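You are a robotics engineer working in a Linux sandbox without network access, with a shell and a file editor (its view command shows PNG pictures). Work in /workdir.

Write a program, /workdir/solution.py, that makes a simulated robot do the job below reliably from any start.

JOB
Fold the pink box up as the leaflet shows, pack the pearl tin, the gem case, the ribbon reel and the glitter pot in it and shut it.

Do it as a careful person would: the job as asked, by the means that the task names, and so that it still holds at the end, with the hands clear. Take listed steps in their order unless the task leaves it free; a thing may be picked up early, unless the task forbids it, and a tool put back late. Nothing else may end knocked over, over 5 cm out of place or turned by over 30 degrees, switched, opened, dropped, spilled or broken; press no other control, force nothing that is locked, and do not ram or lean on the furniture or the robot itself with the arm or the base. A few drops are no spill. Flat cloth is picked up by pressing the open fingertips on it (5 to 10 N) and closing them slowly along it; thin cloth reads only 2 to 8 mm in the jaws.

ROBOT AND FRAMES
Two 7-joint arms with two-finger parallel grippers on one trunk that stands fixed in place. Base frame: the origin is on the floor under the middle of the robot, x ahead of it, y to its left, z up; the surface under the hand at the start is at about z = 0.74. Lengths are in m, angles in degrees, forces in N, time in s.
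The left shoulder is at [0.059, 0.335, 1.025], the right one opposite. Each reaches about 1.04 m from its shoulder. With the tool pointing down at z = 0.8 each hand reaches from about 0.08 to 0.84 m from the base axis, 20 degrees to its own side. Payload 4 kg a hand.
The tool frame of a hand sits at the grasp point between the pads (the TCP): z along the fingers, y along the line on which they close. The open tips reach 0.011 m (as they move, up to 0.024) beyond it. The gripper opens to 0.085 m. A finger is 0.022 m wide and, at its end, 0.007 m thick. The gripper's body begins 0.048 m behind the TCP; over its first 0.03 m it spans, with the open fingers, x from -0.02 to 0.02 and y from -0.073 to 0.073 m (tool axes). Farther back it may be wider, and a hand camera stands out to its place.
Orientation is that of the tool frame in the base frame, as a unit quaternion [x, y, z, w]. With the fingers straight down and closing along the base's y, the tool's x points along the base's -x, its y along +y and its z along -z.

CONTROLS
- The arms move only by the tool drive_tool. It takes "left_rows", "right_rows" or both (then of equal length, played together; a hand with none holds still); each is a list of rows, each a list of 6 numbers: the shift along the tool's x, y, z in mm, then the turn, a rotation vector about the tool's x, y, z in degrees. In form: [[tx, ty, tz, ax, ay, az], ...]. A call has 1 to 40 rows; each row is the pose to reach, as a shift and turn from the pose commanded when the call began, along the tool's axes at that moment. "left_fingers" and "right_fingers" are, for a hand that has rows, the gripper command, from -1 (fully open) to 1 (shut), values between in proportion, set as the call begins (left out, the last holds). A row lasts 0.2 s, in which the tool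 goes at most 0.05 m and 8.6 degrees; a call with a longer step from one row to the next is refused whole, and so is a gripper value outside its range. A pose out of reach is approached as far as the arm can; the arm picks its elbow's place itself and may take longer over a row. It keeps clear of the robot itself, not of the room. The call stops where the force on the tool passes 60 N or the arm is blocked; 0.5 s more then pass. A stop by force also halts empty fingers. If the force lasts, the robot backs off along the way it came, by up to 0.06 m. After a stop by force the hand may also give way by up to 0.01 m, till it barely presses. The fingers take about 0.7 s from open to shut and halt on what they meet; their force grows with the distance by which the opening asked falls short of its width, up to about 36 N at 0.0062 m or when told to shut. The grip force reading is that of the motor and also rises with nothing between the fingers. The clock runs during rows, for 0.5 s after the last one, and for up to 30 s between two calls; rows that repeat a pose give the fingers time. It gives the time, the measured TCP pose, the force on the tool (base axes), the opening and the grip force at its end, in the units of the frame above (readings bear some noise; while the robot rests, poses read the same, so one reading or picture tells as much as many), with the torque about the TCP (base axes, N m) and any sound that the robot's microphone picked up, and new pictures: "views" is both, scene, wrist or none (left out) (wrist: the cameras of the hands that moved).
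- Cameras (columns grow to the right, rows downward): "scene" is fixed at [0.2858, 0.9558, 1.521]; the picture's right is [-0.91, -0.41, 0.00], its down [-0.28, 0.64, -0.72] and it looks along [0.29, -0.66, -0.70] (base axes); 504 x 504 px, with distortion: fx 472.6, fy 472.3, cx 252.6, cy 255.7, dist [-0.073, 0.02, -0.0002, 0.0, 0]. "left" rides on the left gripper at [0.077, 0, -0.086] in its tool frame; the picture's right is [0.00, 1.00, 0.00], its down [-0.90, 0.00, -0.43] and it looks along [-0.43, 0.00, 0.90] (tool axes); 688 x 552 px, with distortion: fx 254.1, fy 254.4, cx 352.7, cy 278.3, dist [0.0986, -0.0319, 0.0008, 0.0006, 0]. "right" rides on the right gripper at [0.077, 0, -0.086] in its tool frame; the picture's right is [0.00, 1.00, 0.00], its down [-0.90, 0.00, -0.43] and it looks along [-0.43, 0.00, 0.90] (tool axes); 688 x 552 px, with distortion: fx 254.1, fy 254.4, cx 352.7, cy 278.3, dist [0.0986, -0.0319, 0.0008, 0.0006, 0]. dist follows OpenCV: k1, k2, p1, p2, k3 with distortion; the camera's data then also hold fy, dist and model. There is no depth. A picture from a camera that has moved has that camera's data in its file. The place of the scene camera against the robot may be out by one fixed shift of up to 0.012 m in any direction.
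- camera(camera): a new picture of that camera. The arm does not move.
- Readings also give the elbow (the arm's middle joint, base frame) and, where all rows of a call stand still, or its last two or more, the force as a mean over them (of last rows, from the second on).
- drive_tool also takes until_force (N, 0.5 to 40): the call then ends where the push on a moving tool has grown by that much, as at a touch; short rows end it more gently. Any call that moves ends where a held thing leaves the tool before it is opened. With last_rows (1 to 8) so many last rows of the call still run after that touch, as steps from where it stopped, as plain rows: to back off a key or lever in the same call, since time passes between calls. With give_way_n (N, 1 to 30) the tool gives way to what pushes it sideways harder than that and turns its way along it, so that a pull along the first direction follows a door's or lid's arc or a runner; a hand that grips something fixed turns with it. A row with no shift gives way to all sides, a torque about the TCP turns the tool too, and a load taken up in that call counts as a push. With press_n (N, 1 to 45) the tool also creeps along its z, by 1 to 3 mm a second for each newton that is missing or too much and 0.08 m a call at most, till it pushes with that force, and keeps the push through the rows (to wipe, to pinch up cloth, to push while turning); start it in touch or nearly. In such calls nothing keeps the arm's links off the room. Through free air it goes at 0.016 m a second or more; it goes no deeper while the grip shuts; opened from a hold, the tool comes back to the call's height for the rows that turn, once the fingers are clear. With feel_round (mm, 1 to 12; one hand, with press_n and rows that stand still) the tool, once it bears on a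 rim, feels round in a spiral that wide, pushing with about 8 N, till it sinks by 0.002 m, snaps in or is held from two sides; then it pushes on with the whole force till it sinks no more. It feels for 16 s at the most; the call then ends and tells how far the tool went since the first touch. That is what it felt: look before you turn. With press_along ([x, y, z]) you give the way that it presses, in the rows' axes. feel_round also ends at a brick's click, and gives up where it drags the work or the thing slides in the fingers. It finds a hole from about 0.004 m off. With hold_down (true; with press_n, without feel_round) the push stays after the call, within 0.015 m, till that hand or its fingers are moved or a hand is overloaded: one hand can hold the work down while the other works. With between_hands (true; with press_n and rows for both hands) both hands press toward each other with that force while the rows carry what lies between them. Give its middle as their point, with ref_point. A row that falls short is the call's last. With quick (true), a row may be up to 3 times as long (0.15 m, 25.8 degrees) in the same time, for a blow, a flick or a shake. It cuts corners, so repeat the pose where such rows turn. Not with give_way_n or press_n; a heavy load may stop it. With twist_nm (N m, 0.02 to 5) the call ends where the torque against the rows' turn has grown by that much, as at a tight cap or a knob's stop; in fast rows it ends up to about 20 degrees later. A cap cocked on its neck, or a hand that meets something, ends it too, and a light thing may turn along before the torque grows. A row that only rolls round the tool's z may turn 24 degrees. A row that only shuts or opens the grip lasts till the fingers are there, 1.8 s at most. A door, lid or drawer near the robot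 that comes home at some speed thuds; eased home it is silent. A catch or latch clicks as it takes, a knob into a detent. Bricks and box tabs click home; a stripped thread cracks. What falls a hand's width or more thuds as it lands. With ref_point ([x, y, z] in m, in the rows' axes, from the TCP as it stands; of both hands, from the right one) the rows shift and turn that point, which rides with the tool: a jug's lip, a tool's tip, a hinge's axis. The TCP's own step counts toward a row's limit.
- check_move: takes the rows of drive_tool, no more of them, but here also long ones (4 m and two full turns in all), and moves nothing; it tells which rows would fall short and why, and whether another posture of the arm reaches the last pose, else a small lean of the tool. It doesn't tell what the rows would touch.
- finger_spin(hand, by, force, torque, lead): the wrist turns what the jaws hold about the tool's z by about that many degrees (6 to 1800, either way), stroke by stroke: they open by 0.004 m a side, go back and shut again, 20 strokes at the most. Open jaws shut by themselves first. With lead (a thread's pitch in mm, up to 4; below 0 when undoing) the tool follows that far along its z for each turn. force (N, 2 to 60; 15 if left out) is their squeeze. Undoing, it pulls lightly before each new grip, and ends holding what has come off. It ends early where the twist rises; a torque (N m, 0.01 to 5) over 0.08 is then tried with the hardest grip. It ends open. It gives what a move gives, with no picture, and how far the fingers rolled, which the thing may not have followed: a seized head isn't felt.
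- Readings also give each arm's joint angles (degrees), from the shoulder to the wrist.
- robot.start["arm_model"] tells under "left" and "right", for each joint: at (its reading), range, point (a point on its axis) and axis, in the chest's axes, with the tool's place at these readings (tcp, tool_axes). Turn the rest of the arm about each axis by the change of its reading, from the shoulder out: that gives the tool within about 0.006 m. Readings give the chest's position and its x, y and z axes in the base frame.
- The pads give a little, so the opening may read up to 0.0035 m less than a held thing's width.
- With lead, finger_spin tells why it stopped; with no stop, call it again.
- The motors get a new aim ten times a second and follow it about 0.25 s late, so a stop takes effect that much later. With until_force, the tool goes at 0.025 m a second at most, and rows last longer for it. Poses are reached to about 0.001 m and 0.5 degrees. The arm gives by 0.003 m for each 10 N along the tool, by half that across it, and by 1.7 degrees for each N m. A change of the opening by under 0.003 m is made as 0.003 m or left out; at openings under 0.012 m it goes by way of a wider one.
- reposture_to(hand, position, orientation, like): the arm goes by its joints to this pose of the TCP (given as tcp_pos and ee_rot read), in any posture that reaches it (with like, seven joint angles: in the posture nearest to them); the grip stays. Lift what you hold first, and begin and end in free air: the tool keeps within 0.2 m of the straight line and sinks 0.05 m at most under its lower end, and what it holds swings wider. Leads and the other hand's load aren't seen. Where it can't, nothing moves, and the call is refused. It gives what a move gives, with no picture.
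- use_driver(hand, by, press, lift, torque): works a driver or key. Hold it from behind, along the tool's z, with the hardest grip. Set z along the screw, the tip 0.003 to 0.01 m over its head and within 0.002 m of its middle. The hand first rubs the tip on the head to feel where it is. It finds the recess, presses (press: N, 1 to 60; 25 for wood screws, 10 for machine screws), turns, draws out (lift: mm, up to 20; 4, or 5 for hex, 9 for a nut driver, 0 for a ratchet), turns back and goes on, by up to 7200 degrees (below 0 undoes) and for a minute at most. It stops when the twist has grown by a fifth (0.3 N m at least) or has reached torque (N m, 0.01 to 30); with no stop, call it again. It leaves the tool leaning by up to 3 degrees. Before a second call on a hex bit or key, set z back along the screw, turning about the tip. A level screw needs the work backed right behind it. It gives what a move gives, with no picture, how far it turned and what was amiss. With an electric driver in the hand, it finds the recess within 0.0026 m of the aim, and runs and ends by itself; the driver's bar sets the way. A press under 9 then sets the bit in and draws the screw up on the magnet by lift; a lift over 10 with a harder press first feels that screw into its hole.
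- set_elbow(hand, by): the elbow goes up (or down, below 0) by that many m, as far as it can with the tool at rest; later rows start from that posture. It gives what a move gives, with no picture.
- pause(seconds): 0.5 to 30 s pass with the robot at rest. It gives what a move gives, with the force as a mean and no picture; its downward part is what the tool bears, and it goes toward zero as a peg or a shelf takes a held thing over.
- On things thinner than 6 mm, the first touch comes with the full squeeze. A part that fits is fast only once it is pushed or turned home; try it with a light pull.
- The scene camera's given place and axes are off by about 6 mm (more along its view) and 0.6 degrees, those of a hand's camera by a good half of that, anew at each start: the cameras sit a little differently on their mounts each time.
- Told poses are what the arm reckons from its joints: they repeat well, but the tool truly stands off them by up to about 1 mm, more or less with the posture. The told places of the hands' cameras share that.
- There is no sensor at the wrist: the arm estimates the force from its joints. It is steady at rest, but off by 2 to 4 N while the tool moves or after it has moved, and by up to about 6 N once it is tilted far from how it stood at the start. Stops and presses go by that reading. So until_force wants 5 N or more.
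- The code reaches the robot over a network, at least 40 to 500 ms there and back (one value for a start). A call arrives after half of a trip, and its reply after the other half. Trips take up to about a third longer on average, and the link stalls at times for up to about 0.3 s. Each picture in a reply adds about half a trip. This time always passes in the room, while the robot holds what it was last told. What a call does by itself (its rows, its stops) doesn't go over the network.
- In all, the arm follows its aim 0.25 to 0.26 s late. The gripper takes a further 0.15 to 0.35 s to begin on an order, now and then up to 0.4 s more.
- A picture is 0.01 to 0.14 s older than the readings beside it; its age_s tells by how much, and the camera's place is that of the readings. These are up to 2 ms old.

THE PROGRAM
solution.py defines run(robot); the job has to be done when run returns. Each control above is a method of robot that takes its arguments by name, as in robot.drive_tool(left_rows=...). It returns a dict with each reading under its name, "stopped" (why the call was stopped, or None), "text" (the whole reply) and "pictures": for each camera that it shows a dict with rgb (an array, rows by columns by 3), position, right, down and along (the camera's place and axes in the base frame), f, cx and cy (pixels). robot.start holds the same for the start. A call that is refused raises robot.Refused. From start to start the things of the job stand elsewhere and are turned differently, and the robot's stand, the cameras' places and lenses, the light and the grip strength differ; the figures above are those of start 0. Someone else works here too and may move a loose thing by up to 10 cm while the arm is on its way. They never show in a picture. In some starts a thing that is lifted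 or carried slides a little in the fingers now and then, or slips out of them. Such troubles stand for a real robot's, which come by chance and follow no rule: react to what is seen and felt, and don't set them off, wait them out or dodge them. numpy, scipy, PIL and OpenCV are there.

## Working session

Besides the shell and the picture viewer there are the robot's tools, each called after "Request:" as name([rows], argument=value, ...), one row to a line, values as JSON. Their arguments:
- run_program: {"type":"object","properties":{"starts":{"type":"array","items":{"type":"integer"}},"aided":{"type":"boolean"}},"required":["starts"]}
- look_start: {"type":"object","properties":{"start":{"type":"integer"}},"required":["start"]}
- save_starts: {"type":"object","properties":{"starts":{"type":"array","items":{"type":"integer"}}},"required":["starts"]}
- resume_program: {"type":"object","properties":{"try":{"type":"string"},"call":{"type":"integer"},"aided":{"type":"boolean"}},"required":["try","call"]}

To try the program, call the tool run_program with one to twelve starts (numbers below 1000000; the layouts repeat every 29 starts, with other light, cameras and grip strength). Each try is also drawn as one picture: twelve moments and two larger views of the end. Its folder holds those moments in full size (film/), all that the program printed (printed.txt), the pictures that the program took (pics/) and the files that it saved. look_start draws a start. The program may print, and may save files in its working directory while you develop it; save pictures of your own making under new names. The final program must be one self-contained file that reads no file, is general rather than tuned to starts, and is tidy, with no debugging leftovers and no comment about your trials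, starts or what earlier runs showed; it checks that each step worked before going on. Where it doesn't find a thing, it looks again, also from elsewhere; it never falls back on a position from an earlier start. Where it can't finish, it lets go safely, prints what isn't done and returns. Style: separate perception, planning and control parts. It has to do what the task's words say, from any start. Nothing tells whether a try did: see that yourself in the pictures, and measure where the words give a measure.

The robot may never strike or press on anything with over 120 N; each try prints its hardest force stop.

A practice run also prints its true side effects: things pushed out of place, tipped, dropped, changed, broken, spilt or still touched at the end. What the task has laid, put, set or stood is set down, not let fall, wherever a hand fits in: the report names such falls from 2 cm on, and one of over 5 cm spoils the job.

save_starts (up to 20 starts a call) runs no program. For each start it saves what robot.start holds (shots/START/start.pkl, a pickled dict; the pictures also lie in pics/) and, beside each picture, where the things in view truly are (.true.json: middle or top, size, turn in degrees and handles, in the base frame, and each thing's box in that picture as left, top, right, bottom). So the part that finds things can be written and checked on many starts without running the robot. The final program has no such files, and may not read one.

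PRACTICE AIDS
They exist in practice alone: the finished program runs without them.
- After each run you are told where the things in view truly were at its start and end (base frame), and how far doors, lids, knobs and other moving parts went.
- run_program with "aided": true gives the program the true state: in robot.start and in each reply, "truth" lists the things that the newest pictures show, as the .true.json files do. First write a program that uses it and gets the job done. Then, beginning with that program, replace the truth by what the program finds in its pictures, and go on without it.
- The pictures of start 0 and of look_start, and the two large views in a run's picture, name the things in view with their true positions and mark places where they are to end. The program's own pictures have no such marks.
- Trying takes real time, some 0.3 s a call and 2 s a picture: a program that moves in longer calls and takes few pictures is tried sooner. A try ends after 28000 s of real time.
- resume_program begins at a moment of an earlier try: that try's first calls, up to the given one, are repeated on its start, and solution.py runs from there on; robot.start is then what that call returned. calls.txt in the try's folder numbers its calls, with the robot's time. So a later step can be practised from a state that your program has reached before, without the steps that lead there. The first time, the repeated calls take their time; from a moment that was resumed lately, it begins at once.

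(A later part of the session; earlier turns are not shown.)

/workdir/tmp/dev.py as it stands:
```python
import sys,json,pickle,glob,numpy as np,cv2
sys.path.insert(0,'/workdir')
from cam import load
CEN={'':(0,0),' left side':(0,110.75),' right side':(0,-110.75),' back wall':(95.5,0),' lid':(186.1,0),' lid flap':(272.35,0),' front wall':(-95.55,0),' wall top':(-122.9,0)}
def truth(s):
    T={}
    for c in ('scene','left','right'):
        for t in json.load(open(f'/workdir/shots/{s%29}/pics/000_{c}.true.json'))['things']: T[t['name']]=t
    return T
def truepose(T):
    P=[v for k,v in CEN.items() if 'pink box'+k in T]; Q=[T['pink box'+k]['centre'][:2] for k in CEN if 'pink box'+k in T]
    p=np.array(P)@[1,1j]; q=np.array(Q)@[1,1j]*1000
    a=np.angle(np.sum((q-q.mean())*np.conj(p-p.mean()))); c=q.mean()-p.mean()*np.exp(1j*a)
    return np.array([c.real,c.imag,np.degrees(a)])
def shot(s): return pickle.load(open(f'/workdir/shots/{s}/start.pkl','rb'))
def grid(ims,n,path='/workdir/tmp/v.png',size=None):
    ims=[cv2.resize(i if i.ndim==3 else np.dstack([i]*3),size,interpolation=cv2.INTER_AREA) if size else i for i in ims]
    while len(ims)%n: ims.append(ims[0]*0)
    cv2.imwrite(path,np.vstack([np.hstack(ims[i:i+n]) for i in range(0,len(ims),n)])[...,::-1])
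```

```bash
cd /workdir; cat src/b_view.py src/c_find.py
```

```text
# ================================================================================== perception

class View:
    """An undistorted picture with its camera's place in the world."""

    def __init__(self, camera, picture, opening=None, mount=None, blockers=np.zeros((0, 4))):
        self.camera, self.blockers = camera, blockers
        self.lens = np.array([[picture["f"], 0, picture["cx"]],
                              [0, picture.get("fy", picture["f"]), picture["cy"]], [0, 0, 1]])
        self.told = (np.array([picture[key] for key in ("right", "down", "along")], float),
                     1000 * np.asarray(picture["position"], float) - TABLE)
        self.remount(np.zeros(6) if mount is None else mount)
        raw = np.asarray(picture["rgb"])[..., :3]
        rows, columns = raw.shape[:2]
        u, v = cv2.initUndistortRectifyMap(self.lens, np.asarray(picture.get("dist", np.zeros(5)), float),
                                           None, self.lens, (columns, rows), cv2.CV_32FC1)
        self.rgb = cv2.remap(raw, u, v, cv2.INTER_CUBIC).astype(np.float32)
        self.open = (u > 2) & (u < columns - 3) & (v > 2) & (v < rows - 3)
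        self.open[[0, -1]] = self.open[:, [0, -1]] = False
        if opening is not None:
            across, down = np.abs(u - picture["cx"]), v - picture["cy"]
            above_fingers = down < 22 + 0.2 * opening + np.clip(0.6 * (across - 25 - 1.3 * opening), 0, 110)
            self.open &= above_fingers | ((across < opening) & (down < 170))
        self.open = self.open.astype(np.float32)
        self.table = self.table_colour()
        self.rosiness = 2.5 * self.rgb[..., 0] - 1.5 * self.rgb[..., 1]

    def table_colour(self):
        """The median of the greyest colours seen over the table."""
        points = at_height(lattice(np.arange(330, 800, 12), np.arange(-450, 550, 12)), 0)
        colours = self.sample(self.rgb, self.project(points)[None])[0][self.shows(points)]
        colours = colours[(colours[:, 0] < 240) & (colours[:, 1] > 55)]
        if len(colours) < 20:
            return vec(145, 140, 138)
        redness = colours[:, 0] / colours[:, 1]
        return np.median(colours[redness <= np.median(redness)], 0)

    def remount(self, mount):
        """Correct the told place by a shift and a turn along the camera's own axes."""
        axes, position = self.told
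        self.position = position + mount[:3] @ axes
        self.axes = cv2.Rodrigues(np.radians(mount[3:]))[0].T @ axes

    def project(self, points):
        seen = (points - self.position) @ (self.lens @ self.axes).T
        return seen[..., :2] / np.maximum(seen[..., 2:], 1e-3)

    @staticmethod
    def sample(image, pixels):
        """Interpolated values of an image at pixels (rows, columns, 2); 0 outside it."""
        return cv2.remap(image, np.clip(pixels, -9, 9999).astype(np.float32), None, cv2.INTER_LINEAR)

    def shows(self, points):
        """Which points lie in the picture, behind neither the own fingers nor a blocker (x, y, z, radius)."""
        rays, to_blockers = points - self.position, self.blockers[:, :3] - self.position
        along = np.clip(rays @ to_blockers.T / dot(rays, rays)[:, None], 0, 1)
        clear = np.linalg.norm(along[..., None] * rays[:, None] - to_blockers, axis=2) > self.blockers[:, 3]
        return clear.all(1) & (self.sample(self.open, self.project(points)[None])[0] > 0.99)

    def edge_drops(self, pixels, outward, offsets):
        """How much rosiness falls across each edge point, at each offset along its outward normal."""
        along = outward @ [[0, 1], [-1, 0]]
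        centres = pixels[:, None] + offsets[:, None] * outward[:, None]
        return sum(sign * self.sample(self.rosiness, centres + (side * along - sign * outward)[:, None])
                   for sign in (1, -1) for side in (-2, 0, 2)) / 3

    def tint(self):
        """Brightness and the red and blue tints of each pixel, all relative to the table."""
        red, green, blue = np.moveaxis((cv2.GaussianBlur(self.rgb, (0, 0), 1) + 8) / (self.table + 8), -1, 0)
        return green, np.log(red / green), np.log(blue / green)

    def evidence(self, kind):
        """A map from -1 (surely not) to 1 (surely) of a kind of surface; 0 where nothing is seen."""
        light, red, blue = self.tint()
        pink = np.minimum(ramp(red, 0.06, 0.2), ramp(self.rgb[..., 0] / self.table[0], 0.55, 0.85))
        if kind == "card":
            value = np.maximum(pink, ramp(self.rgb[..., 0], 242, 254))
        elif kind == "pink":
            value = pink
        elif kind == "dark side":
            value = ramp(np.log(light) - cv2.GaussianBlur(np.log(light), (0, 0), 7), 0.12, -0.12)
        else:
            value = ramp(light, 0.7, 0.5)
        return (value * self.open).astype(np.float32)


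def match(clues, xs, ys, headings):
    """The best of a lattice of places, with its mean evidence.

    A clue is a view, its evidence map, points of the thing and the weight of each point.
    """
    shifts = at_height(lattice(xs, ys), 0)
    score = np.zeros((len(headings), len(shifts)), np.float32)
    for view, evidence, points, weights in clues:
        camera = view.lens @ view.axes
        rows, columns = evidence.shape
        moved = ((shifts - view.position) @ camera.T).astype(np.float32).T[:, :, None]
        for i, heading in enumerate(headings):
            u, v, depth = moved + (camera @ turn(Z, heading) @ points.T).astype(np.float32)[:, None]
            depth = np.maximum(depth, 1)
            u, v = np.clip(u / depth + 0.5, 0, columns - 1), np.clip(v / depth + 0.5, 0, rows - 1)
            score[i] += evidence.ravel()[v.astype(np.int32) * columns + u.astype(np.int32)] @ weights.astype(np.float32)
    i, j = np.unravel_index(np.argmax(score), score.shape)
    return vec(*shifts[j, :2], headings[i]), score[i, j] / max(sum(np.abs(clue[3]).sum() for clue in clues), 1e-9)


def search(clues, centre, spans, step, turn_step, rounds=3):
    """Coarse-to-fine search for the place that fits the clues best."""
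    def around(middle, span, spacing):
        return middle + spacing * np.arange(-np.ceil(span / spacing), np.ceil(span / spacing) + 1)

    steps = vec(step, step, turn_step)
    for _ in range(rounds):
        centre, score = match(clues, *map(around, centre, spans, steps))
        spans, steps = 1.5 * steps * (np.asarray(spans) > 0), steps / 2.5
    return vec(centre[0], centre[1], wrap(centre[2])), score


# --------------------------------------------------------------------------------- the box

NAMES = list(PANELS)
PANEL_BOUNDS = np.array([half_planes(panel.outline) for panel in PANELS.values()])


def panel_at(flat_points):
    """Index of the panel on which each point of the flat blank lies, or -1."""
    within = (at_height(flat_points, 1) @ PANEL_BOUNDS.transpose(0, 2, 1)).min(2) > 0
    return np.where(within.any(0), within.argmax(0), -1)


def blank_rim():
    """Sample points on every panel's rim: panel, point, inward normal, and the hinge it lies on or 0."""
    parts = []
    for index, (name, panel) in enumerate(PANELS.items()):
        points, inward = outline_points(panel.outline, 11)
        beyond = panel_at(points - 0.3 * inward)
        hinge = [0 if other in (-1, index) else max(index, other) for other in beyond]
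        parts.append((np.full(len(points), index), at_height(points, 0), at_height(inward, 0), np.array(hinge)))
    return [np.concatenate(part) for part in zip(*parts)]


RIM_PANEL, RIM_POINT, RIM_INWARD, RIM_HINGE = blank_rim()


class Shape:
    """The box as it is folded by some angles, in the box frame."""

    def __init__(self, angles):
        frames = panel_frames(angles).values()
        self.axes, self.shifts = np.array([f[0] for f in frames]), np.array([f[1] for f in frames])
        self.folds = np.array([angles.get(name, 0) for name in NAMES])

    def fold(self, panels, flat_points):
        return np.einsum("nij,nj->ni", self.axes[panels], flat_points) + self.shifts[panels]

    def hides(self, eye, points, margin=0.0):
        """Which points lie behind a panel as seen from the eye."""
        start = np.einsum("pji,pj->pi", self.axes, eye - self.shifts)[:, None]
        rays = (points - eye) @ self.axes
        part = -start[..., 2] / np.where(np.abs(rays[..., 2]) < 1e-6, 1e-6, rays[..., 2])
        hits = at_height((start + part[..., None] * rays)[..., :2], 1)
        return (((hits @ PANEL_BOUNDS.transpose(0, 2, 1)).min(2) > -margin) & (part > 0) & (part < 1)).any(0)

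    def edges(self, view, place):
        """The edges of card faces that a view shows: panels, flat points, pixels and outward normals."""
        eye = to_local(place, view.position)
        face = np.sign(dot(self.axes[:, :, 2], eye - self.shifts))[RIM_PANEL]
        flat = RIM_POINT + face[:, None] * Z * CARD / 2
        points, inner = self.fold(RIM_PANEL, flat), self.fold(RIM_PANEL, flat + 3 * RIM_INWARD)
        keep = (RIM_HINGE == 0) | ((face < 0) & (self.folds[RIM_HINGE] > 30))
        keep &= ~self.hides(eye, points) & ~self.hides(eye, inner) & view.shows(to_world(place, points))
        beside = self.fold(RIM_PANEL, flat + np.cross(RIM_INWARD, Z))
        pixels, inner, beside = (view.project(to_world(place, p[keep])) for p in (points, inner, beside))
        normals = unit(beside - pixels) @ [[0, 1], [-1, 0]]
        return RIM_PANEL[keep], flat[keep], pixels, normals * np.where(dot(normals, inner - pixels) > 0, -1, 1)[:, None]


def edge_support(views, place, angles, slack=1.0):
    """For each edge point in view its panel and how clearly the picture has an edge there (0 to 1)."""
    shape, found = Shape(angles), [(np.zeros(0, int), np.zeros(0))]
    for view in views:
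        panels, _, pixels, outward = shape.edges(view, place)
        if len(panels):
            drops = view.edge_drops(pixels, outward, vec(-slack, 0, slack)).max(1)
            found.append((panels, np.clip((drops - 8) / 30, 0, 1)))
    return [np.concatenate(part) for part in zip(*found)]


def scan_hinge(views, place, angles, name, low, high):
    """The angle of one hinge that the pictures' edges support best."""
    trials = np.arange(low, high + 1, 2.0)
    scores = [np.sum(edge_support(views, place, {**angles, name: a})[1] - 0.35) for a in trials]
    return trials[np.argmax(np.convolve(np.pad(scores, 1, "edge"), [1, 2, 1], "valid"))]


def nearest_edges(view, place, shape, reach):
    """Model edge points, each with the pixel and normal of the picture's edge within reach of it."""
    panels, flat, pixels, outward = shape.edges(view, place)
    if not len(panels):
        return panels, flat, pixels, outward
    offsets = np.arange(-reach, reach + 0.1, 0.5)
    drops = view.edge_drops(pixels, outward, offsets)
    best = np.argmax(drops * np.exp(-0.5 * (offsets / reach) ** 2), 1)
    peak = drops[np.arange(len(best)), best][:, None]
    weights = np.maximum(drops - 0.6 * peak, 0) * (np.abs(offsets - offsets[best][:, None]) <= 1.5) + 1e-9
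    found = pixels + outward * (weights @ offsets / weights.sum(1))[:, None]
    keep = (peak[:, 0] > 18) & (best > 0) & (best < len(offsets) - 1)
    return panels[keep], flat[keep], found[keep], outward[keep]


def fit_box(views, place, angles, mounts=None, reaches=(9, 5, 3)):
    """Refine the box's place and folds on the pictures' edges, and the cameras' mounts if given."""
    hinges, cameras = list(angles), list(mounts or {})
    prior = np.r_[place, [angles[name] for name in hinges], np.zeros(6 * len(cameras))]
    spread = np.r_[30, 30, 10, np.full(len(hinges), 4), np.tile([2, 2, 2, 0.25, 0.25, 0.25], len(cameras))]

    def unpack(values):
        mounted = dict(zip(cameras, values[3 + len(hinges):].reshape(-1, 6)))
        for view in views:
            if view.camera in mounted:
                view.remount(mounted[view.camera])
        return values[:3], dict(zip(hinges, values[3:])), mounted

    def misfit(values, pairs):
        where, folds, _ = unpack(values)
        shape = Shape(folds)
        gaps = [dot(view.project(to_world(where, shape.fold(panels, flat))) - pixels, outward)
                for view, (panels, flat, pixels, outward) in zip(views, pairs)]
        return np.concatenate(gaps + [(values - prior) / spread])

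    values = np.concatenate([prior[:3 + len(hinges)]] + [mounts[camera] for camera in cameras])
    for reach in reaches:
        where, folds, _ = unpack(values)
        pairs = [nearest_edges(view, where, Shape(folds), reach) for view in views]
        values = least_squares(misfit, values, args=(pairs,), loss="cauchy", f_scale=reach / 4,
                               x_scale=spread, max_nfev=8).x
    where, folds, mounted = unpack(values)
    if mounts:
        mounts.update(mounted)
    support = edge_support(views, where, folds)[1]
    return where, folds, support.sum() / (len(support) + 10)


def search_box(views, place, angles, spans):
    """Where the card's colour best matches the box's shape, within spans around a place."""
    shape, clues = Shape(angles), []
    cut = np.flatnonzero(RIM_HINGE == 0)[::2]
    card, beyond = (shape.fold(RIM_PANEL[cut], RIM_POINT[cut] + band * RIM_INWARD[cut]) for band in (8, -8))
    for view in views:
        eye = to_local(place, view.position)
        on_table = eye + (beyond - eye) * (eye[2] / np.maximum(eye[2] - beyond[:, 2:], 1))
        bare = beyond[~shape.hides(eye, on_table, 3)]
        weights = np.r_[np.ones(len(card)), np.full(len(bare), -len(card) / max(len(bare), 1))]
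        clues.append((view, view.evidence("card"), np.vstack([card, bare]), weights))
    return search(clues, place, spans, 10, 4)[0]


# ---------------------------------------------------------------------- the things around it

def rectangle(x0, y0, x1, y1):
    return [(x0, y0), (x1, y0), (x1, y1), (x0, y1)]


def border_clue(view, kind, outline, spacing, band, place_points):
    """A clue that a kind of surface lies just inside an outline and not outside it."""
    points, inward = outline_points(outline, spacing)
    return (view, view.evidence(kind), place_points(np.vstack([points + band * inward, points - band * inward])),
            np.repeat([1.0, -1.0], len(points)))


def find_tray(views, centre, span):
    """The black tray's place, with the evidence for it."""
    outline = rectangle(-TRAY_HALF, -TRAY_HALF, TRAY_HALF, TRAY_HALF)
    clues = [border_clue(view, kind, outline, 25, band, lambda points: at_height(points, TRAY_RIM / 2))
             for view in views for kind, band in (("dark", 13), ("dark side", 7))]
    return search(clues, vec(*centre, 0), (span, span, 45), 10, 7.5)


def find_easel(views):
    """The easel's place, from its sheet's border and the row of pink drawings at its foot."""
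    def on_sheet(points):
        return points[:, :1] * Y + points[:, 1:] * unit(EASEL_TOP)

    outline = rectangle(0, 0, EASEL_WIDTH, np.linalg.norm(EASEL_TOP))
    drawings = np.vstack([lattice([55, 82, 110], [28, 50, 72]), lattice([205, 230, 255, 350, 375], [45, 62])])
    margins = np.vstack([lattice([20, 148, 305], [25, 50, 75]), lattice(np.arange(30, 420, 60), [97])])
    clues = []
    for view in views:
        _, evidence, points, weights = border_clue(view, "dark side", outline, 40, 7, on_sheet)
        clues += [(view, evidence, points, -weights),
                  (view, view.evidence("pink"), on_sheet(np.vstack([drawings, margins])),
                   np.r_[np.ones(len(drawings)), np.full(len(margins), -len(drawings) / len(margins))])]
    return search(clues, vec(670, 400, 0), (260, 240, 32), 12, 4)


def find_table_edge(views, beyond):
    """The x of the table's near edge: the farthest long, straight step in colour short of `beyond`."""
    xs, ys = np.arange(120, beyond, 3.0), np.arange(-100, 420, 10.0)
    maps = [(view, np.log(view.rgb + 10), view.evidence("card")) for view in views]
    best = np.zeros(len(xs))
    for slant in np.arange(-0.09, 0.091, 0.015):
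        points = at_height(lattice(xs, ys), 0)
        points[:, 0] += slant * (points[:, 1] - 150)
        steps, seen = 0, 0
        for view, colours, card in maps:
            pixels = np.array([view.project(points + shift * X) for shift in (-5, 5)])
            near, far = view.sample(colours, pixels)
            shown = (view.sample(card, pixels)[1] < -0.5) & view.shows(points - 8 * X)
            change = np.maximum((far - near).mean(1), 2 * (far - near) @ [-1, 0, 1])
            steps, seen = steps + shown * np.clip(change / 0.3, -1, 1), seen + shown
        best = np.maximum(best, steps.reshape(len(xs), -1).sum(1) / (seen.reshape(len(xs), -1).sum(1) + 15))
    clear = xs[best > max(0.25, 0.55 * best.max())]
    return clear.max() - 5 if len(clear) else beyond
```

```bash
cd /workdir; cat src/e_moves.py
```

```text
# ==================================================================================== planning
#
# A plan maps the names of its phases to lists of moves in the box frame.

Move = namedtuple("Move", "kind paths openings step amount", defaults=({}, 30, 0))
PAD = 11.0
LOOK_FOCUS = vec(55, 0, 0)
SHUT_FINGERS = np.vstack([lattice([-PAD, PAD], [-5.3, 5.3], [0, -37]), lattice([-7, 7], [-12, 12], [-12, -41])])


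def drive(hand, path, step=30, opening=None):
    return Move("drive", {hand: path}, {} if opening is None else {hand: opening}, step)


def drive_both(left, right, step):
    return Move("drive", {"left": left, "right": right}, step=step)


def travel(poses, openings=None):
    """From the looking poses through free air."""
    return Move("travel", {hand: [pose] for hand, pose in poses.items()}, openings or {})


def fingers(hand, pose, opening):
    return drive(hand, [pose] * 4, opening=opening)


def hold_down(hand, pose, force):
    return Move("hold", {hand: [pose]}, amount=force)


def let_go(hand, pose):
    return Move("let go", {hand: [pose]})


def dwell(seconds):
    return Move("dwell", {}, amount=seconds)


def raised(pose, z):
    return vec(pose[0][0], pose[0][1], z), pose[1]


def backed(pose, distance):
    return pose[0] - distance * pose[1][:, 2], pose[1]


def look_poses(place):
    """World poses from which the two cameras see the box slantwise from opposite sides."""
    heading = place[2] if abs(place[2]) < 25 else 0
    focus = np.clip(to_world(place, LOOK_FOCUS), [380, -30, 0], [530, 240, 0])
    return {hand: (focus + 100 * toward(heading + 90 * s) + 196 * Z, tool(heading + 90 * s, 25, heading + 90 * s))
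            for hand, s in SIGN.items()}


def park_pose(hand):
    return vec(360, 60 + 350 * SIGN[hand], 240), tool(60 * SIGN[hand])


def plan_crease(name, angles, mover, hold, top, wait, camera_turn=0):
    """Lift a flat panel by its edge with the side of the shut fingers and bend it over to `top`."""
    panel = PANELS[name]
    out = np.cross(Z, panel.axis)
    length = np.max((at_height(panel.outline, 0) - panel.hinge) @ out)
    hinge = panel.hinge + (200 * X if "wing" in name else 0)
    radius, axes, holder = 0.67 * length, tool(bearing(out) + camera_turn), OTHER[mover]

    def at(u, z):
        return hinge + (u + PAD) * out + z * Z, axes

    def lifting(a):
        squeeze, slip = np.interp(a, [0, 20, 65], [9, 8, 3]), np.interp(a, [20, 65], [4, 3])
        return at(length * cosd(a) - squeeze, (length - slip) * sind(a) - 1.5)

    over = [at(radius * cosd(a) - 2 * sind(a), 1.5 + radius * sind(a) + 0.5 * cosd(a))
            for a in [*range(100, top - 4, 10), top]]
    upright, now = at(3, radius + 4), angles.get(name, 0)
    outside = length * max(cosd(now), 0) + 12
    plan = {"reach": [travel({mover: at(outside, 100), holder: raised(hold, 100)})],
            "hold": [hold_down(holder, hold, 35)]}
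    if now < 18:
        plan["feel"] = [drive(mover, [at(outside, 15), at(outside - 2, -2)]),
                        drive(mover, [at(outside - 21, -2)], 5)]
        plan["lift"] = [drive(mover, [lifting(a) for a in (0, 2, 4, 6, 8, 10, 13, 16, 20, 25, 30, 35, 40)], 5)]
        plan["withdraw"] = [drive(mover, [at(outside + 2, 35)])]
        rising = [lifting(a) for a in range(45, 66, 5)]
    else:
        plan["hold"].append(drive(mover, [at(outside, min(length * sind(now) - 10, radius))]))
        rising = [at(length * cosd(a) - 1, min(length * sind(a) - 10, radius)) for a in np.arange(now, 66, 5)]
    plan["fold"] = [drive(mover, rising + [upright] + over, 10), dwell(wait),
                    drive(mover, over[-2::-1] + [at(12, radius + 4), at(32, radius + 4), at(32, 100)]),
                    let_go(holder, raised(hold, 100))]
    return plan


def plan_side(side, angles, mover=None, camera_turn=0, holder_turn=0):
    away = -90 * SIGN[side]
    if camera_turn or holder_turn:
        hold = (vec(0, -60 * SIGN[side], 7.5), tool(away + holder_turn, 20, away))
    else:
        hold = (vec(0, -25 * SIGN[side], 7.5), tool(away, 15, away))
    return plan_crease(f"{side} side", angles, mover or side, hold, 156, 15, camera_turn)


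def plan_wing(side, angles):
    away = -90 * SIGN[side]
    return plan_crease(f"{side} wing", angles, side, (vec(200, -25 * SIGN[side], 7.5), tool(away, 15, away)), 175, 5)


def plan_flap(angles):
    """The flap is only bent upright: its spring against the front wall is what keeps the lid shut."""
    return plan_crease("flap", angles, "left", (vec(145, 0, 7.5), tool(-90, 20, 215)), 98, 0)


def plan_ear(side, end, angles):
    """Sweep an ear round its upright hinge into the box, far enough for it to stay there."""
    s, e, name = SIGN[side], -1 if end == "front" else 1, f"{side} {end} ear"
    top, wait = (150, 0) if end == "front" else (170, 15)
    axes, wall = tool(90 * s), f"{side} side"

    def pushing(a):
        point, panel = on_panel({wall: angles.get(wall, 90), name: a}, name, (108.2 * e, 92 * s, 0))
        tip, normal, push = vec(point[0], point[1], 7), panel[:, 2], unit(panel[:, 2] * [1, 1, 0])
        depth = np.max((tip + SHUT_FINGERS @ axes.T - point) @ normal) + CARD / 2
        return tip - push * depth / (push @ normal), axes

    sweep = [pushing(a) for a in np.linspace(min(angles.get(name, 0), 100) - 16, top, 13)]
    hold = (vec(-25 * e, -30 * s, 7.5), tool(-90 * s, 15, -90 * s))
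    back = [pushing(a) for a in range(top - 15, 70, -15)]
    return {"reach": [travel({side: raised(sweep[0], 100), OTHER[side]: raised(hold, 100)})],
            "hold": [hold_down(OTHER[side], hold, 25)],
            "fold": [drive(side, sweep[:1]), drive(side, sweep, 20), dwell(wait),
                     drive(side, back + [raised(back[-1], 100)], 20), let_go(OTHER[side], raised(hold, 100))]}


def plan_front(angles):
    """Raise the front wall, crease the inner wall, roll it over the ears and press its tabs home."""
    hold, upright = (vec(42, 12, 11), tool(0, 27, 45)), tool(180)

    def at(x, z):
        return vec(x, 0, z), upright

    def lifting(a, radius):
        return at(-71.5 - PAD - radius * cosd(a), radius * sind(a) - 0.6)

    def gripping(*folds):
        tip, axes = on_panel(dict(zip(FRONT, folds)), "inner wall", (-141.2, 18, 0))
        return tip, axes @ turn(Z, 25) @ np.column_stack([Y, Z, X])

    def astride(x, z, tilt):
        """Open fingers, tilted back over the wall, with the leading fingertip at x, z."""
        along, down = vec(cosd(tilt), 0, sind(tilt)), vec(sind(tilt), 0, -cosd(tilt))
        return vec(x, 5, z) - 18 * along - PAD * sind(20) * down, turn(-Y, tilt) @ tool(90, 20, 270)

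    def behind(a):
        x, _, z = on_panel(dict(zip(FRONT, (a, 2, 60))), "inner wall", (-150.2, 0, -1.5))[0]
        return astride(x, z, 48)

    scoop = backed(gripping(45, 0, 0), 13)
    rolling = [(-54, 68, 46), (-53, 60, 38), (-53, 52, 35), (-53, 44, 32), (-54, 36, 28), (-57, 28, 18),
               (-61, 22, 8), (-64, 17, 0)]
    pinch, ridge = astride(-50.2, 20, 0), (vec(-67, 60, 66), tool(90, 35, 90))
    return {
        "reach": [travel({"left": raised(hold, 100), "right": at(-195, 100)})],
        "hold": [hold_down("left", hold, 35)],
        "feel": [drive("right", [at(-195, 100), at(-194, 15), at(-192, -0.6)], opening=0),
                 drive("right", [at(-173, -0.6)], 5)],
        "lift": [drive("right", [lifting(a, 93) for a in (4, 9, 14, 19)]
                       + [lifting(12, 94), lifting(5, 96), at(-186, 6), at(-190, 5), at(-190, -0.6)]
                       + [lifting(0, 93)] * 2 + [lifting(a, 94) for a in range(5, 61, 5)], 10),
                 drive("right", [at(-156, 70), at(-186, 40), at(-206, 40)], 15),
                 drive("right", [(vec(-210, 0, 80), tool(90))])],
        "grip": [drive("right", [(scoop[0] + shift, scoop[1]) for shift in
                                 (vec(-40, 0, 10), vec(-35, 0, -6), vec(-10, 0, -6), vec(0, 0, 0))], 20, opening=85),
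                 fingers("right", gripping(45, 0, 0), 0)],
        "miss": [fingers("right", gripping(45, 0, 0), 60),
                 drive("right", [backed(gripping(45, 0, 0), 70), (vec(-210, 0, 100), tool(90))])],
        "crease": [drive("right", [gripping(*folds) for folds in
                                   ((35, 10, 20), (20, 18, 55), (6, 22, 97), (25, 15, 65), (50, 10, 50))], 10),
                   fingers("right", gripping(50, 10, 50), 40),
                   drive("right", [backed(gripping(50, 10, 50), 55)], 20)],
        "roll": [drive("right", [astride(-136, 122, 20), astride(-163, 54, 48)], opening=36),
                 drive("right", [behind(a) for a in (20, 35, 50, 65, 78)], 10),
                 drive("right", [astride(*via) for via in rolling], 4),
                 fingers("right", pinch, 0)],
        "lock": [let_go("left", raised(hold, 100)), drive("left", [raised(ridge, 95)]),
                 hold_down("left", ridge, 35),
                 fingers("right", pinch, 22), fingers("right", pinch, 0)],
        "leave": [fingers("right", raised(pinch, 24), 40), drive("right", [raised(pinch, 110)]),
                  let_go("left", raised(ridge, 110))],
    }


def plan_back_wall(angles):
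    """Raise the back wall by the lid's left wing, letting the grip turn once on the way."""
    hinge, tilt = vec(71.5, 0, 1.5), turn(X, angles.get("left wing", 100) - 90)
    grasp = vec(195, 82, 1.5) + 16 * tilt[:, 2]
    hold, now = (vec(-74, -55, 55), tool(180, 20, 235)), angles.get("back wall", 0)

    def at(a, lean, pull=0):
        swing = turn(-Y, a)
        return hinge + swing @ (grasp - hinge + pull * X), swing @ tilt @ tool(0, lean, 0)

    return {
        "reach": [travel({"left": backed(at(now, 22), 90), "right": raised(hold, 110)}, {"left": 30})],
        "hold": [hold_down("right", hold, 25)],
        "grip": [drive("left", [at(now, 22)]), fingers("left", at(now, 22), 0)],
        "fold": [drive("left", [at(a, 22, 1) for a in [*np.arange(now + 6, 61, 6), 50, 40, 30, 24]], 15),
                 fingers("left", at(24, 22), 14), drive("left", [at(24, 52)]), fingers("left", at(24, 52), 0),
                 drive("left", [at(a, 52, 1) for a in [*range(30, 91, 6), 92]], 15), dwell(15),
                 drive("left", [at(a, 52) for a in (80, 70, 60, 52)], 15),
                 fingers("left", at(52, 52), 30), drive("left", [backed(at(52, 52), 70)]),
                 let_go("right", raised(hold, 110))],
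    }


def plan_packing(angles):
    """The poses over the supplies' slots, to choose the box's place by."""
    return {name: [drive("right", [(vec(*supply.slot, z), tool(0)) for z in (90, 10)], opening=supply.width)]
            for name, supply in SUPPLIES.items()}


def plan_shutting(angles):
    """The left hand swings the lid over and bears on it; the right tucks the flap in and presses."""
    hold = (vec(-62, -90, 54), tool(215, 28, 255))

    def on_lid(lid, distance, sink):
        return on_panel({"back wall": 90, "lid": lid}, "lid", (119.5 + distance, 20, sink - 1.5))[0]

    def pushing(lid, distance, lean, sink=1):
        axes = tool(0, lean, 0)
        return on_lid(lid, distance, sink) + PAD * axes[:, 0], axes

    def astride(lid, distance, lean, opening, sink=1, camera=90):
        """One fingertip on the lid, the other behind the back wall."""
        return on_lid(lid, distance, sink) + opening / 2 * vec(cosd(lean), 0, -sind(lean)), tool(camera, lean, 0)

    def tucking(lid, flap, lean, sink=0):
        axes = tool(180, lean, 180)
        point = on_panel({"back wall": 90, "lid": lid, "flap": flap}, "flap", (280.7, -15, sink - 1.5))[0]
        return point + PAD * axes[:, 0], axes

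    def shifted(pose, *shift):
        return pose[0] + shift, pose[1]

    now = angles.get("back wall", 40)
    raising = [(vec(80.5 + 181.2 * cosd(a), 20, 181.2 * sind(a) - 24), tool(0)) for a in np.linspace(now - 6, 85, 6)]
    start = shifted(raising[0], 20, 0, 8)
    closing = [(10, 102, 1), (20, 95, 4), (28, 85, 9), (35, 75, 14), (43, 60, 20), (50, 48, 26), (55, 40, 30), (58, 36, 32)]
    tucks = [(64, 62, 0, 1), (64, 75, 0, 1), (64, 88, 3, 2), (64, 100, 6, 3), (65, 112, 8, 3), (69, 110, 8, 3),
             (73, 107, 8, 3), (76.5, 103, 8, 3)]
    first, last = tucking(64, 50, 0), tucking(76.5, 103, 8)
    press, shut = (vec(-49, -15, 48), tool(180)), astride(90, 31.5, 39, 42)
    return {
        "reach": [travel({"left": raised(start, 215), "right": raised(hold, 120)})],
        "hold": [hold_down("right", hold, 20)],
        "swing": [drive("left", [start]), drive("left", raising + [pushing(0, 107, 0, 0)], 20),
                  drive("left", [pushing(*via) for via in closing], 12),
                  drive("left", [astride(58, 36, 32, 0, camera=camera) for camera in (0, 45, 90)]),
                  fingers("left", astride(58, 32, 34, 0), 12),
                  drive("left", [astride(58, 32, 34, 20)] + [astride(58, 32, 34, 42)] * 3, opening=42),
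                  drive("left", [astride(58, 32, 42, 44)]),
                  let_go("right", (vec(-100, -130, 100), hold[1]))],
        "tuck": [drive("left", [astride(64, 31.5, 39, 42, 2)], 10),
                 drive("right", [shifted(first, -20, -80, 30), shifted(first, 0, 0, 25)]), drive("right", [first], 6),
                 drive_both([astride(lid, 31.5, 39, 42, 2 + sink) for lid, _, _, sink in tucks],
                            [tucking(*via) for via in tucks], 2),
                 drive("right", [shifted(last, -10, 0, 1), shifted(last, -25, 0, 10), shifted(last, -25, 0, 50)], 8)],
        "press": [drive("right", [shifted(press, 3, 0, 52)]), drive_both([shut], [press], 5)],
        "leave": [drive("left", [backed(shut, 40), shifted(backed(shut, 40), 0, 40, 80)], 20),
                  drive("right", [raised(press, 70), shifted(press, -60, -105, 92)], 15)],
    }


def wall_grip(side, angles, camera):
    """A pose that pinches a raised side wall."""
    tip, _ = on_panel(angles, f"{side} side", (10, 112 * SIGN[side], 0))
    return tip, tool(camera, 90 - angles[f"{side} side"], 90 * SIGN[side])
```

```bash
cd /workdir; cat src/f_place.py; cat tmp/parts.py; cat tmp/t_plan.py
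```

```text
# ------------------------------------------------------------------- room for the arms and the box

SHOULDER = vec(59, 335, 285)
UPPER_ARM, FOREARM, WRIST_TO_TIP = 420.8, 314.3, 333.5
SWIVEL = 18
HAND_BALLS = np.array([(0, 0, -12, 14), (0, 0, -40, 18), (0, 36, -82, 28), (0, -36, -82, 28), (0, 0, -125, 46),
                       (80, 0, -122, 30), (0, 0, -185, 48), (61, 22, -205, 32), (61, -22, -205, 32),
                       (0, 0, -260, 48), (0, 0, -333, 55)], float)


def hand_balls(tip, axes):
    """Balls (x, y, z, radius) that cover a hand."""
    centres = tip[..., None, :] + HAND_BALLS[:, :3] @ np.swapaxes(axes, -1, -2)
    return np.concatenate([centres, np.broadcast_to(HAND_BALLS[:, 3:], centres.shape[:-1] + (1,))], -1)


def arm_posture(hand, tip, axes):
    """Joint angles, elbow and wrist that reach a world pose with the elbow up and a little outward."""
    s = SIGN[hand]
    shoulder, wrist = SHOULDER * [1, s, 1], tip - WRIST_TO_TIP * axes[..., 2]
    line = unit(wrist - shoulder)
    span = np.clip(np.linalg.norm(wrist - shoulder, axis=-1, keepdims=True), 120, UPPER_ARM + FOREARM - 1)
    up = unit(Z - line * line[..., 2:])
    along = (UPPER_ARM ** 2 - FOREARM ** 2 + span ** 2) / (2 * span)
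    elbow = shoulder + along * line + np.sqrt(UPPER_ARM ** 2 - along ** 2) * (
        cosd(SWIVEL) * up + s * sind(SWIVEL) * np.cross(up, line))
    links = [np.broadcast_to(Z, elbow.shape), unit(elbow - shoulder), unit(wrist - elbow), axes[..., 2]]
    pivots = [unit(np.cross(a, b)) for a, b in zip(links, links[1:])] + [-axes[..., 1]]
    joints = [-s * bearing(links[1])]
    for i in range(3):
        joints.append(np.degrees(np.arccos(np.clip(dot(links[i], links[i + 1]), -1, 1))))
        joints.append(s * np.degrees(np.arctan2(dot(np.cross(pivots[i], pivots[i + 1]), links[i + 1]),
                                                dot(pivots[i], pivots[i + 1]))))
    return np.stack(joints, -1), elbow, wrist


def world_pose(place, pose):
    """A pose of the box frame in the world, for one place or many."""
    place = np.asarray(place, float)
    tip = to_world(place, pose[0][None])[..., 0, :]
    return tip, np.swapaxes(to_world(place * [0, 0, 1], pose[1].T), -1, -2)


class Room:
    """What stands on the table besides the box, and the table's near edge."""

    def __init__(self, tray, easel, edge):
        self.tray, self.easel, self.edge = tray, easel, edge

    def tray_gap(self, points):
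        x, y, z = np.moveaxis(to_local(self.tray, points), -1, 0)
        return np.maximum(np.maximum(np.abs(x), np.abs(y)) - TRAY_HALF, z - TRAY_FLOOR - SUPPLY_HEIGHT)

    def easel_gap(self, points):
        x, y, z = np.moveaxis(to_local(self.easel, points), -1, 0)
        run, _, rise = unit(EASEL_TOP)
        return np.max([z * run - x * rise, np.abs(y - EASEL_WIDTH / 2) - EASEL_WIDTH / 2,
                       z - EASEL_TOP[2], x - 2 * EASEL_TOP[0]], 0)

    def box_strain(self, places, angles):
        """By how many mm the box at each place falls short of a safe distance from things."""
        rim = box_points(angles, 40)
        rim = rim[np.unique(np.round(rim / 12), axis=0, return_index=True)[1]]
        points = to_world(places, rim)
        base = to_world(places, at_height(PANELS["base"].outline, 0))[..., 0].min(1)
        return np.max([12 - self.tray_gap(points).min(1), 22 - self.easel_gap(points).min(1),
                       (self.edge - base) / 4, (130 - points[..., 0].min(1)) / 2, np.zeros(len(places))], 0)

    def arm_strain(self, hand, tip, axes):
        """How far poses overstep the arm's limits or safe distances, and points along the arm."""
        joints, elbow, wrist = arm_posture(hand, tip, axes)
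        balls = hand_balls(tip, axes)
        span = np.linalg.norm(wrist - SHOULDER * [1, SIGN[hand], 1], axis=-1)
        strain = np.max([span - 715, joints[..., 3] - 138, joints[..., 5] - 108, (np.abs(joints[..., 6]) - 158),
                         TRUNK_FRONT - wrist[..., 0],
                         8 - (self.tray_gap(balls[..., :3]) - balls[..., 3]).min(-1),
                         20 - (self.easel_gap(balls[..., :3]) - balls[..., 3]).min(-1), np.zeros(span.shape)], 0)
        line = [elbow + part * (wrist - elbow) for part in (0, 0.35, 0.7, 1)] + [wrist + 80 * axes[..., 2]]
        return strain, np.stack(line, -2)

    def plan_strain(self, plan, places):
        """The worst strain of a plan's poses with the box at each place."""
        worst, lines, last = np.zeros(len(places)), {}, {}
        for move in (move for phase in plan.values() for move in phase):
            for hand, path in move.paths.items():
                for pose in path:
                    if hand in last and np.linalg.norm(pose[0] - last[hand][0]) < 25 \
                            and angle_between(pose[1], last[hand][1]) < 10:
                        continue
                    strain, lines[hand] = self.arm_strain(hand, *world_pose(places, pose))
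                    worst, last[hand] = np.maximum(worst, strain), pose
                    if len(lines) == 2:
                        gaps = np.linalg.norm(lines["left"][:, :, None] - lines["right"][:, None], axis=-1)
                        worst = np.maximum(worst, (ARM_GAP - gaps.min((1, 2))) / 2)
        return worst


TRUNK_FRONT, ARM_GAP = 130, 140
Slide = namedtuple("Slide", "hand grip route")


def plan_slide(room, place, angles, plans):
    """Slide the box by a side wall to where the first plan, and as far as may be the later ones, have room."""
    def line(start, low, high, step):
        return start + step * np.arange(np.floor(min(low - start, 0) / step), np.ceil(max(high - start, 0) / step) + 1)

    axes = [line(place[0], 330, 620, 15), line(place[1], -40, 380, 15), line(place[2], -40, 40, 5)]
    places = lattice(*axes)
    start = np.argmin(np.abs(places - place).sum(1))
    box = room.box_strain(places, angles)

    ends = np.flatnonzero((np.abs(places[:, 2]) < 31) & (box < box.min() + 6))
    cost = 20 * (room.plan_strain(plans[0], places[ends]) + box[ends])
    ends, cost = ends[cost < cost.min() + 100], cost[cost < cost.min() + 100]
    cost += np.abs(places[ends, 2] + 5) / 8
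    for rank, plan in enumerate(plans[1:]):
        cost += np.minimum(room.plan_strain(plan, places[ends]), 10) * 0.8 ** rank

    index = np.arange(len(places)).reshape([len(axis) for axis in axes])
    links = []
    for shift in lattice([-1, 0, 1], [-1, 0, 1], [-1, 0, 1])[14:].astype(int):
        a = index[tuple(slice(max(-d, 0), n - max(d, 0)) for d, n in zip(shift, index.shape))]
        b = index[tuple(slice(max(d, 0), n - max(-d, 0)) for d, n in zip(shift, index.shape))]
        links.append((a.ravel(), b.ravel(), np.full(a.size, np.linalg.norm(shift))))
    a, b, length = (np.concatenate(part) for part in zip(*links))

    best = (np.inf, None)
    for side in (side for side in HANDS if angles.get(f"{side} side", 0) > 60):
        for hand, camera in ((hand, camera) for hand in HANDS for camera in (0, 180)):
            grip = wall_grip(side, angles, camera)
            if room.arm_strain(hand, *world_pose(place, grip))[0] > 8:
                continue
            strain = np.maximum(box, room.arm_strain(hand, *world_pose(places, grip))[0])
            toll = np.where(strain > max(10, strain[start] + 1), 1e4, 0.15 + strain ** 2 / 20)
            graph = sparse.csr_matrix((length * (toll[a] + toll[b]) / 2, (a, b)), (len(places), len(places)))
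            distance, previous = dijkstra(graph, False, start, return_predecessors=True)
            total = cost + distance[ends] + (camera != 0) + (hand != side)
            if total.min() < min(best[0], 4e3):
                route = [ends[np.argmin(total)]]
                while route[-1] != start:
                    route.append(previous[route[-1]])
                best = (total.min(), Slide(hand, grip, places[route[::-1]]))
    return best[1]


def plan_first_side(room, place):
    """The side and the way to fold it that suit the flat blank where it lies."""
    options = [(side, mover, camera_turn, holder_turn) for camera_turn in (0, 180) for holder_turn in (0, 90, -90)
               for side in HANDS for mover in (side, OTHER[side])]
    strains = [room.plan_strain(plan_side(option[0], {}, *option[1:]), place[None])[0] for option in options]
    return options[np.argmin(strains + 0.1 * np.arange(len(options)))], min(strains)
import glob,sys
sys.path.insert(0,'/workdir/tmp')
from dev import *
exec(compile(''.join(open(f).read() for f in sorted(glob.glob('/workdir/src/[a-y]_*.py'))),'job','exec'))
np.set_printoptions(precision=1,suppress=True,linewidth=170)
def startviews(s):
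    S=shot(s); return [View(c,p,None if c=='scene' else 85) for c,p in S['pictures'].items()]
def ev(m): return ((m+1)*127).astype(np.uint8)
exec(open('/workdir/tmp/parts.py').read())
import time
L=pickle.load(open('/workdir/tmp/layouts.pkl','rb')); L[1]['edge']=346; L[17]['easel']=vec(690,390,3)
def chain(first):
    o=OTHER[first]; A={f'{first} side':80}; out=[]
    def add(n,f,**new):
        out.append((n,f(A),dict(A))); A.update({k.replace('_',' '):v for k,v in new.items()})
    add('side2',lambda A:plan_side(o,A),**{f'{o}_side':80})
    for s in HANDS: add(s[0]+'fe',lambda A:plan_ear(s,'front',A),**{f'{s}_front_ear':77})
    add('front',plan_front,front_wall=90,wall_top=90,inner_wall=90,left_side=90,right_side=90)
    for s in HANDS: add(s[0]+'be',lambda A:plan_ear(s,'back',A),**{f'{s}_back_ear':96})
    for s in HANDS: add(s[0]+'w',lambda A:plan_wing(s,A),**{f'{s}_wing':100})
    add('flap',plan_flap,flap=50); add('bw',plan_back_wall,back_wall=41); add('pack',plan_packing); add('shut',plan_shutting)
    return out
if __name__=='__main__':
  for s in (map(int,sys.argv[1:]) if sys.argv[1:] else range(29)):
    l=L[s]; room=Room(l['tray'],l['easel'],l['edge']); p=l['box'].copy(); t=time.time()
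    opt,st=plan_first_side(room,p); txt=f"{s} {np.round(p).astype(int)} {opt[0][0]}{opt[1][0]}{opt[2:]} {st:.0f}"; C=chain(opt[0])
    for i,(n,pl,A) in enumerate(C):
        st=room.plan_strain(pl,p[None])[0]
        if st>4:
            sl=plan_slide(room,p,A,[c[1] for c in C[i:]])
            if sl is None: txt+=f' |{n} NOSLIDE {st:.0f}'; continue
            p=sl.route[-1]; txt+=f" |{n} {st:.0f}>{room.plan_strain(pl,p[None])[0]:.0f} {np.round(p).astype(int)} {sl.hand[0]}{len(sl.route)}"
    print(txt,f'{time.time()-t:.0f}s')
```

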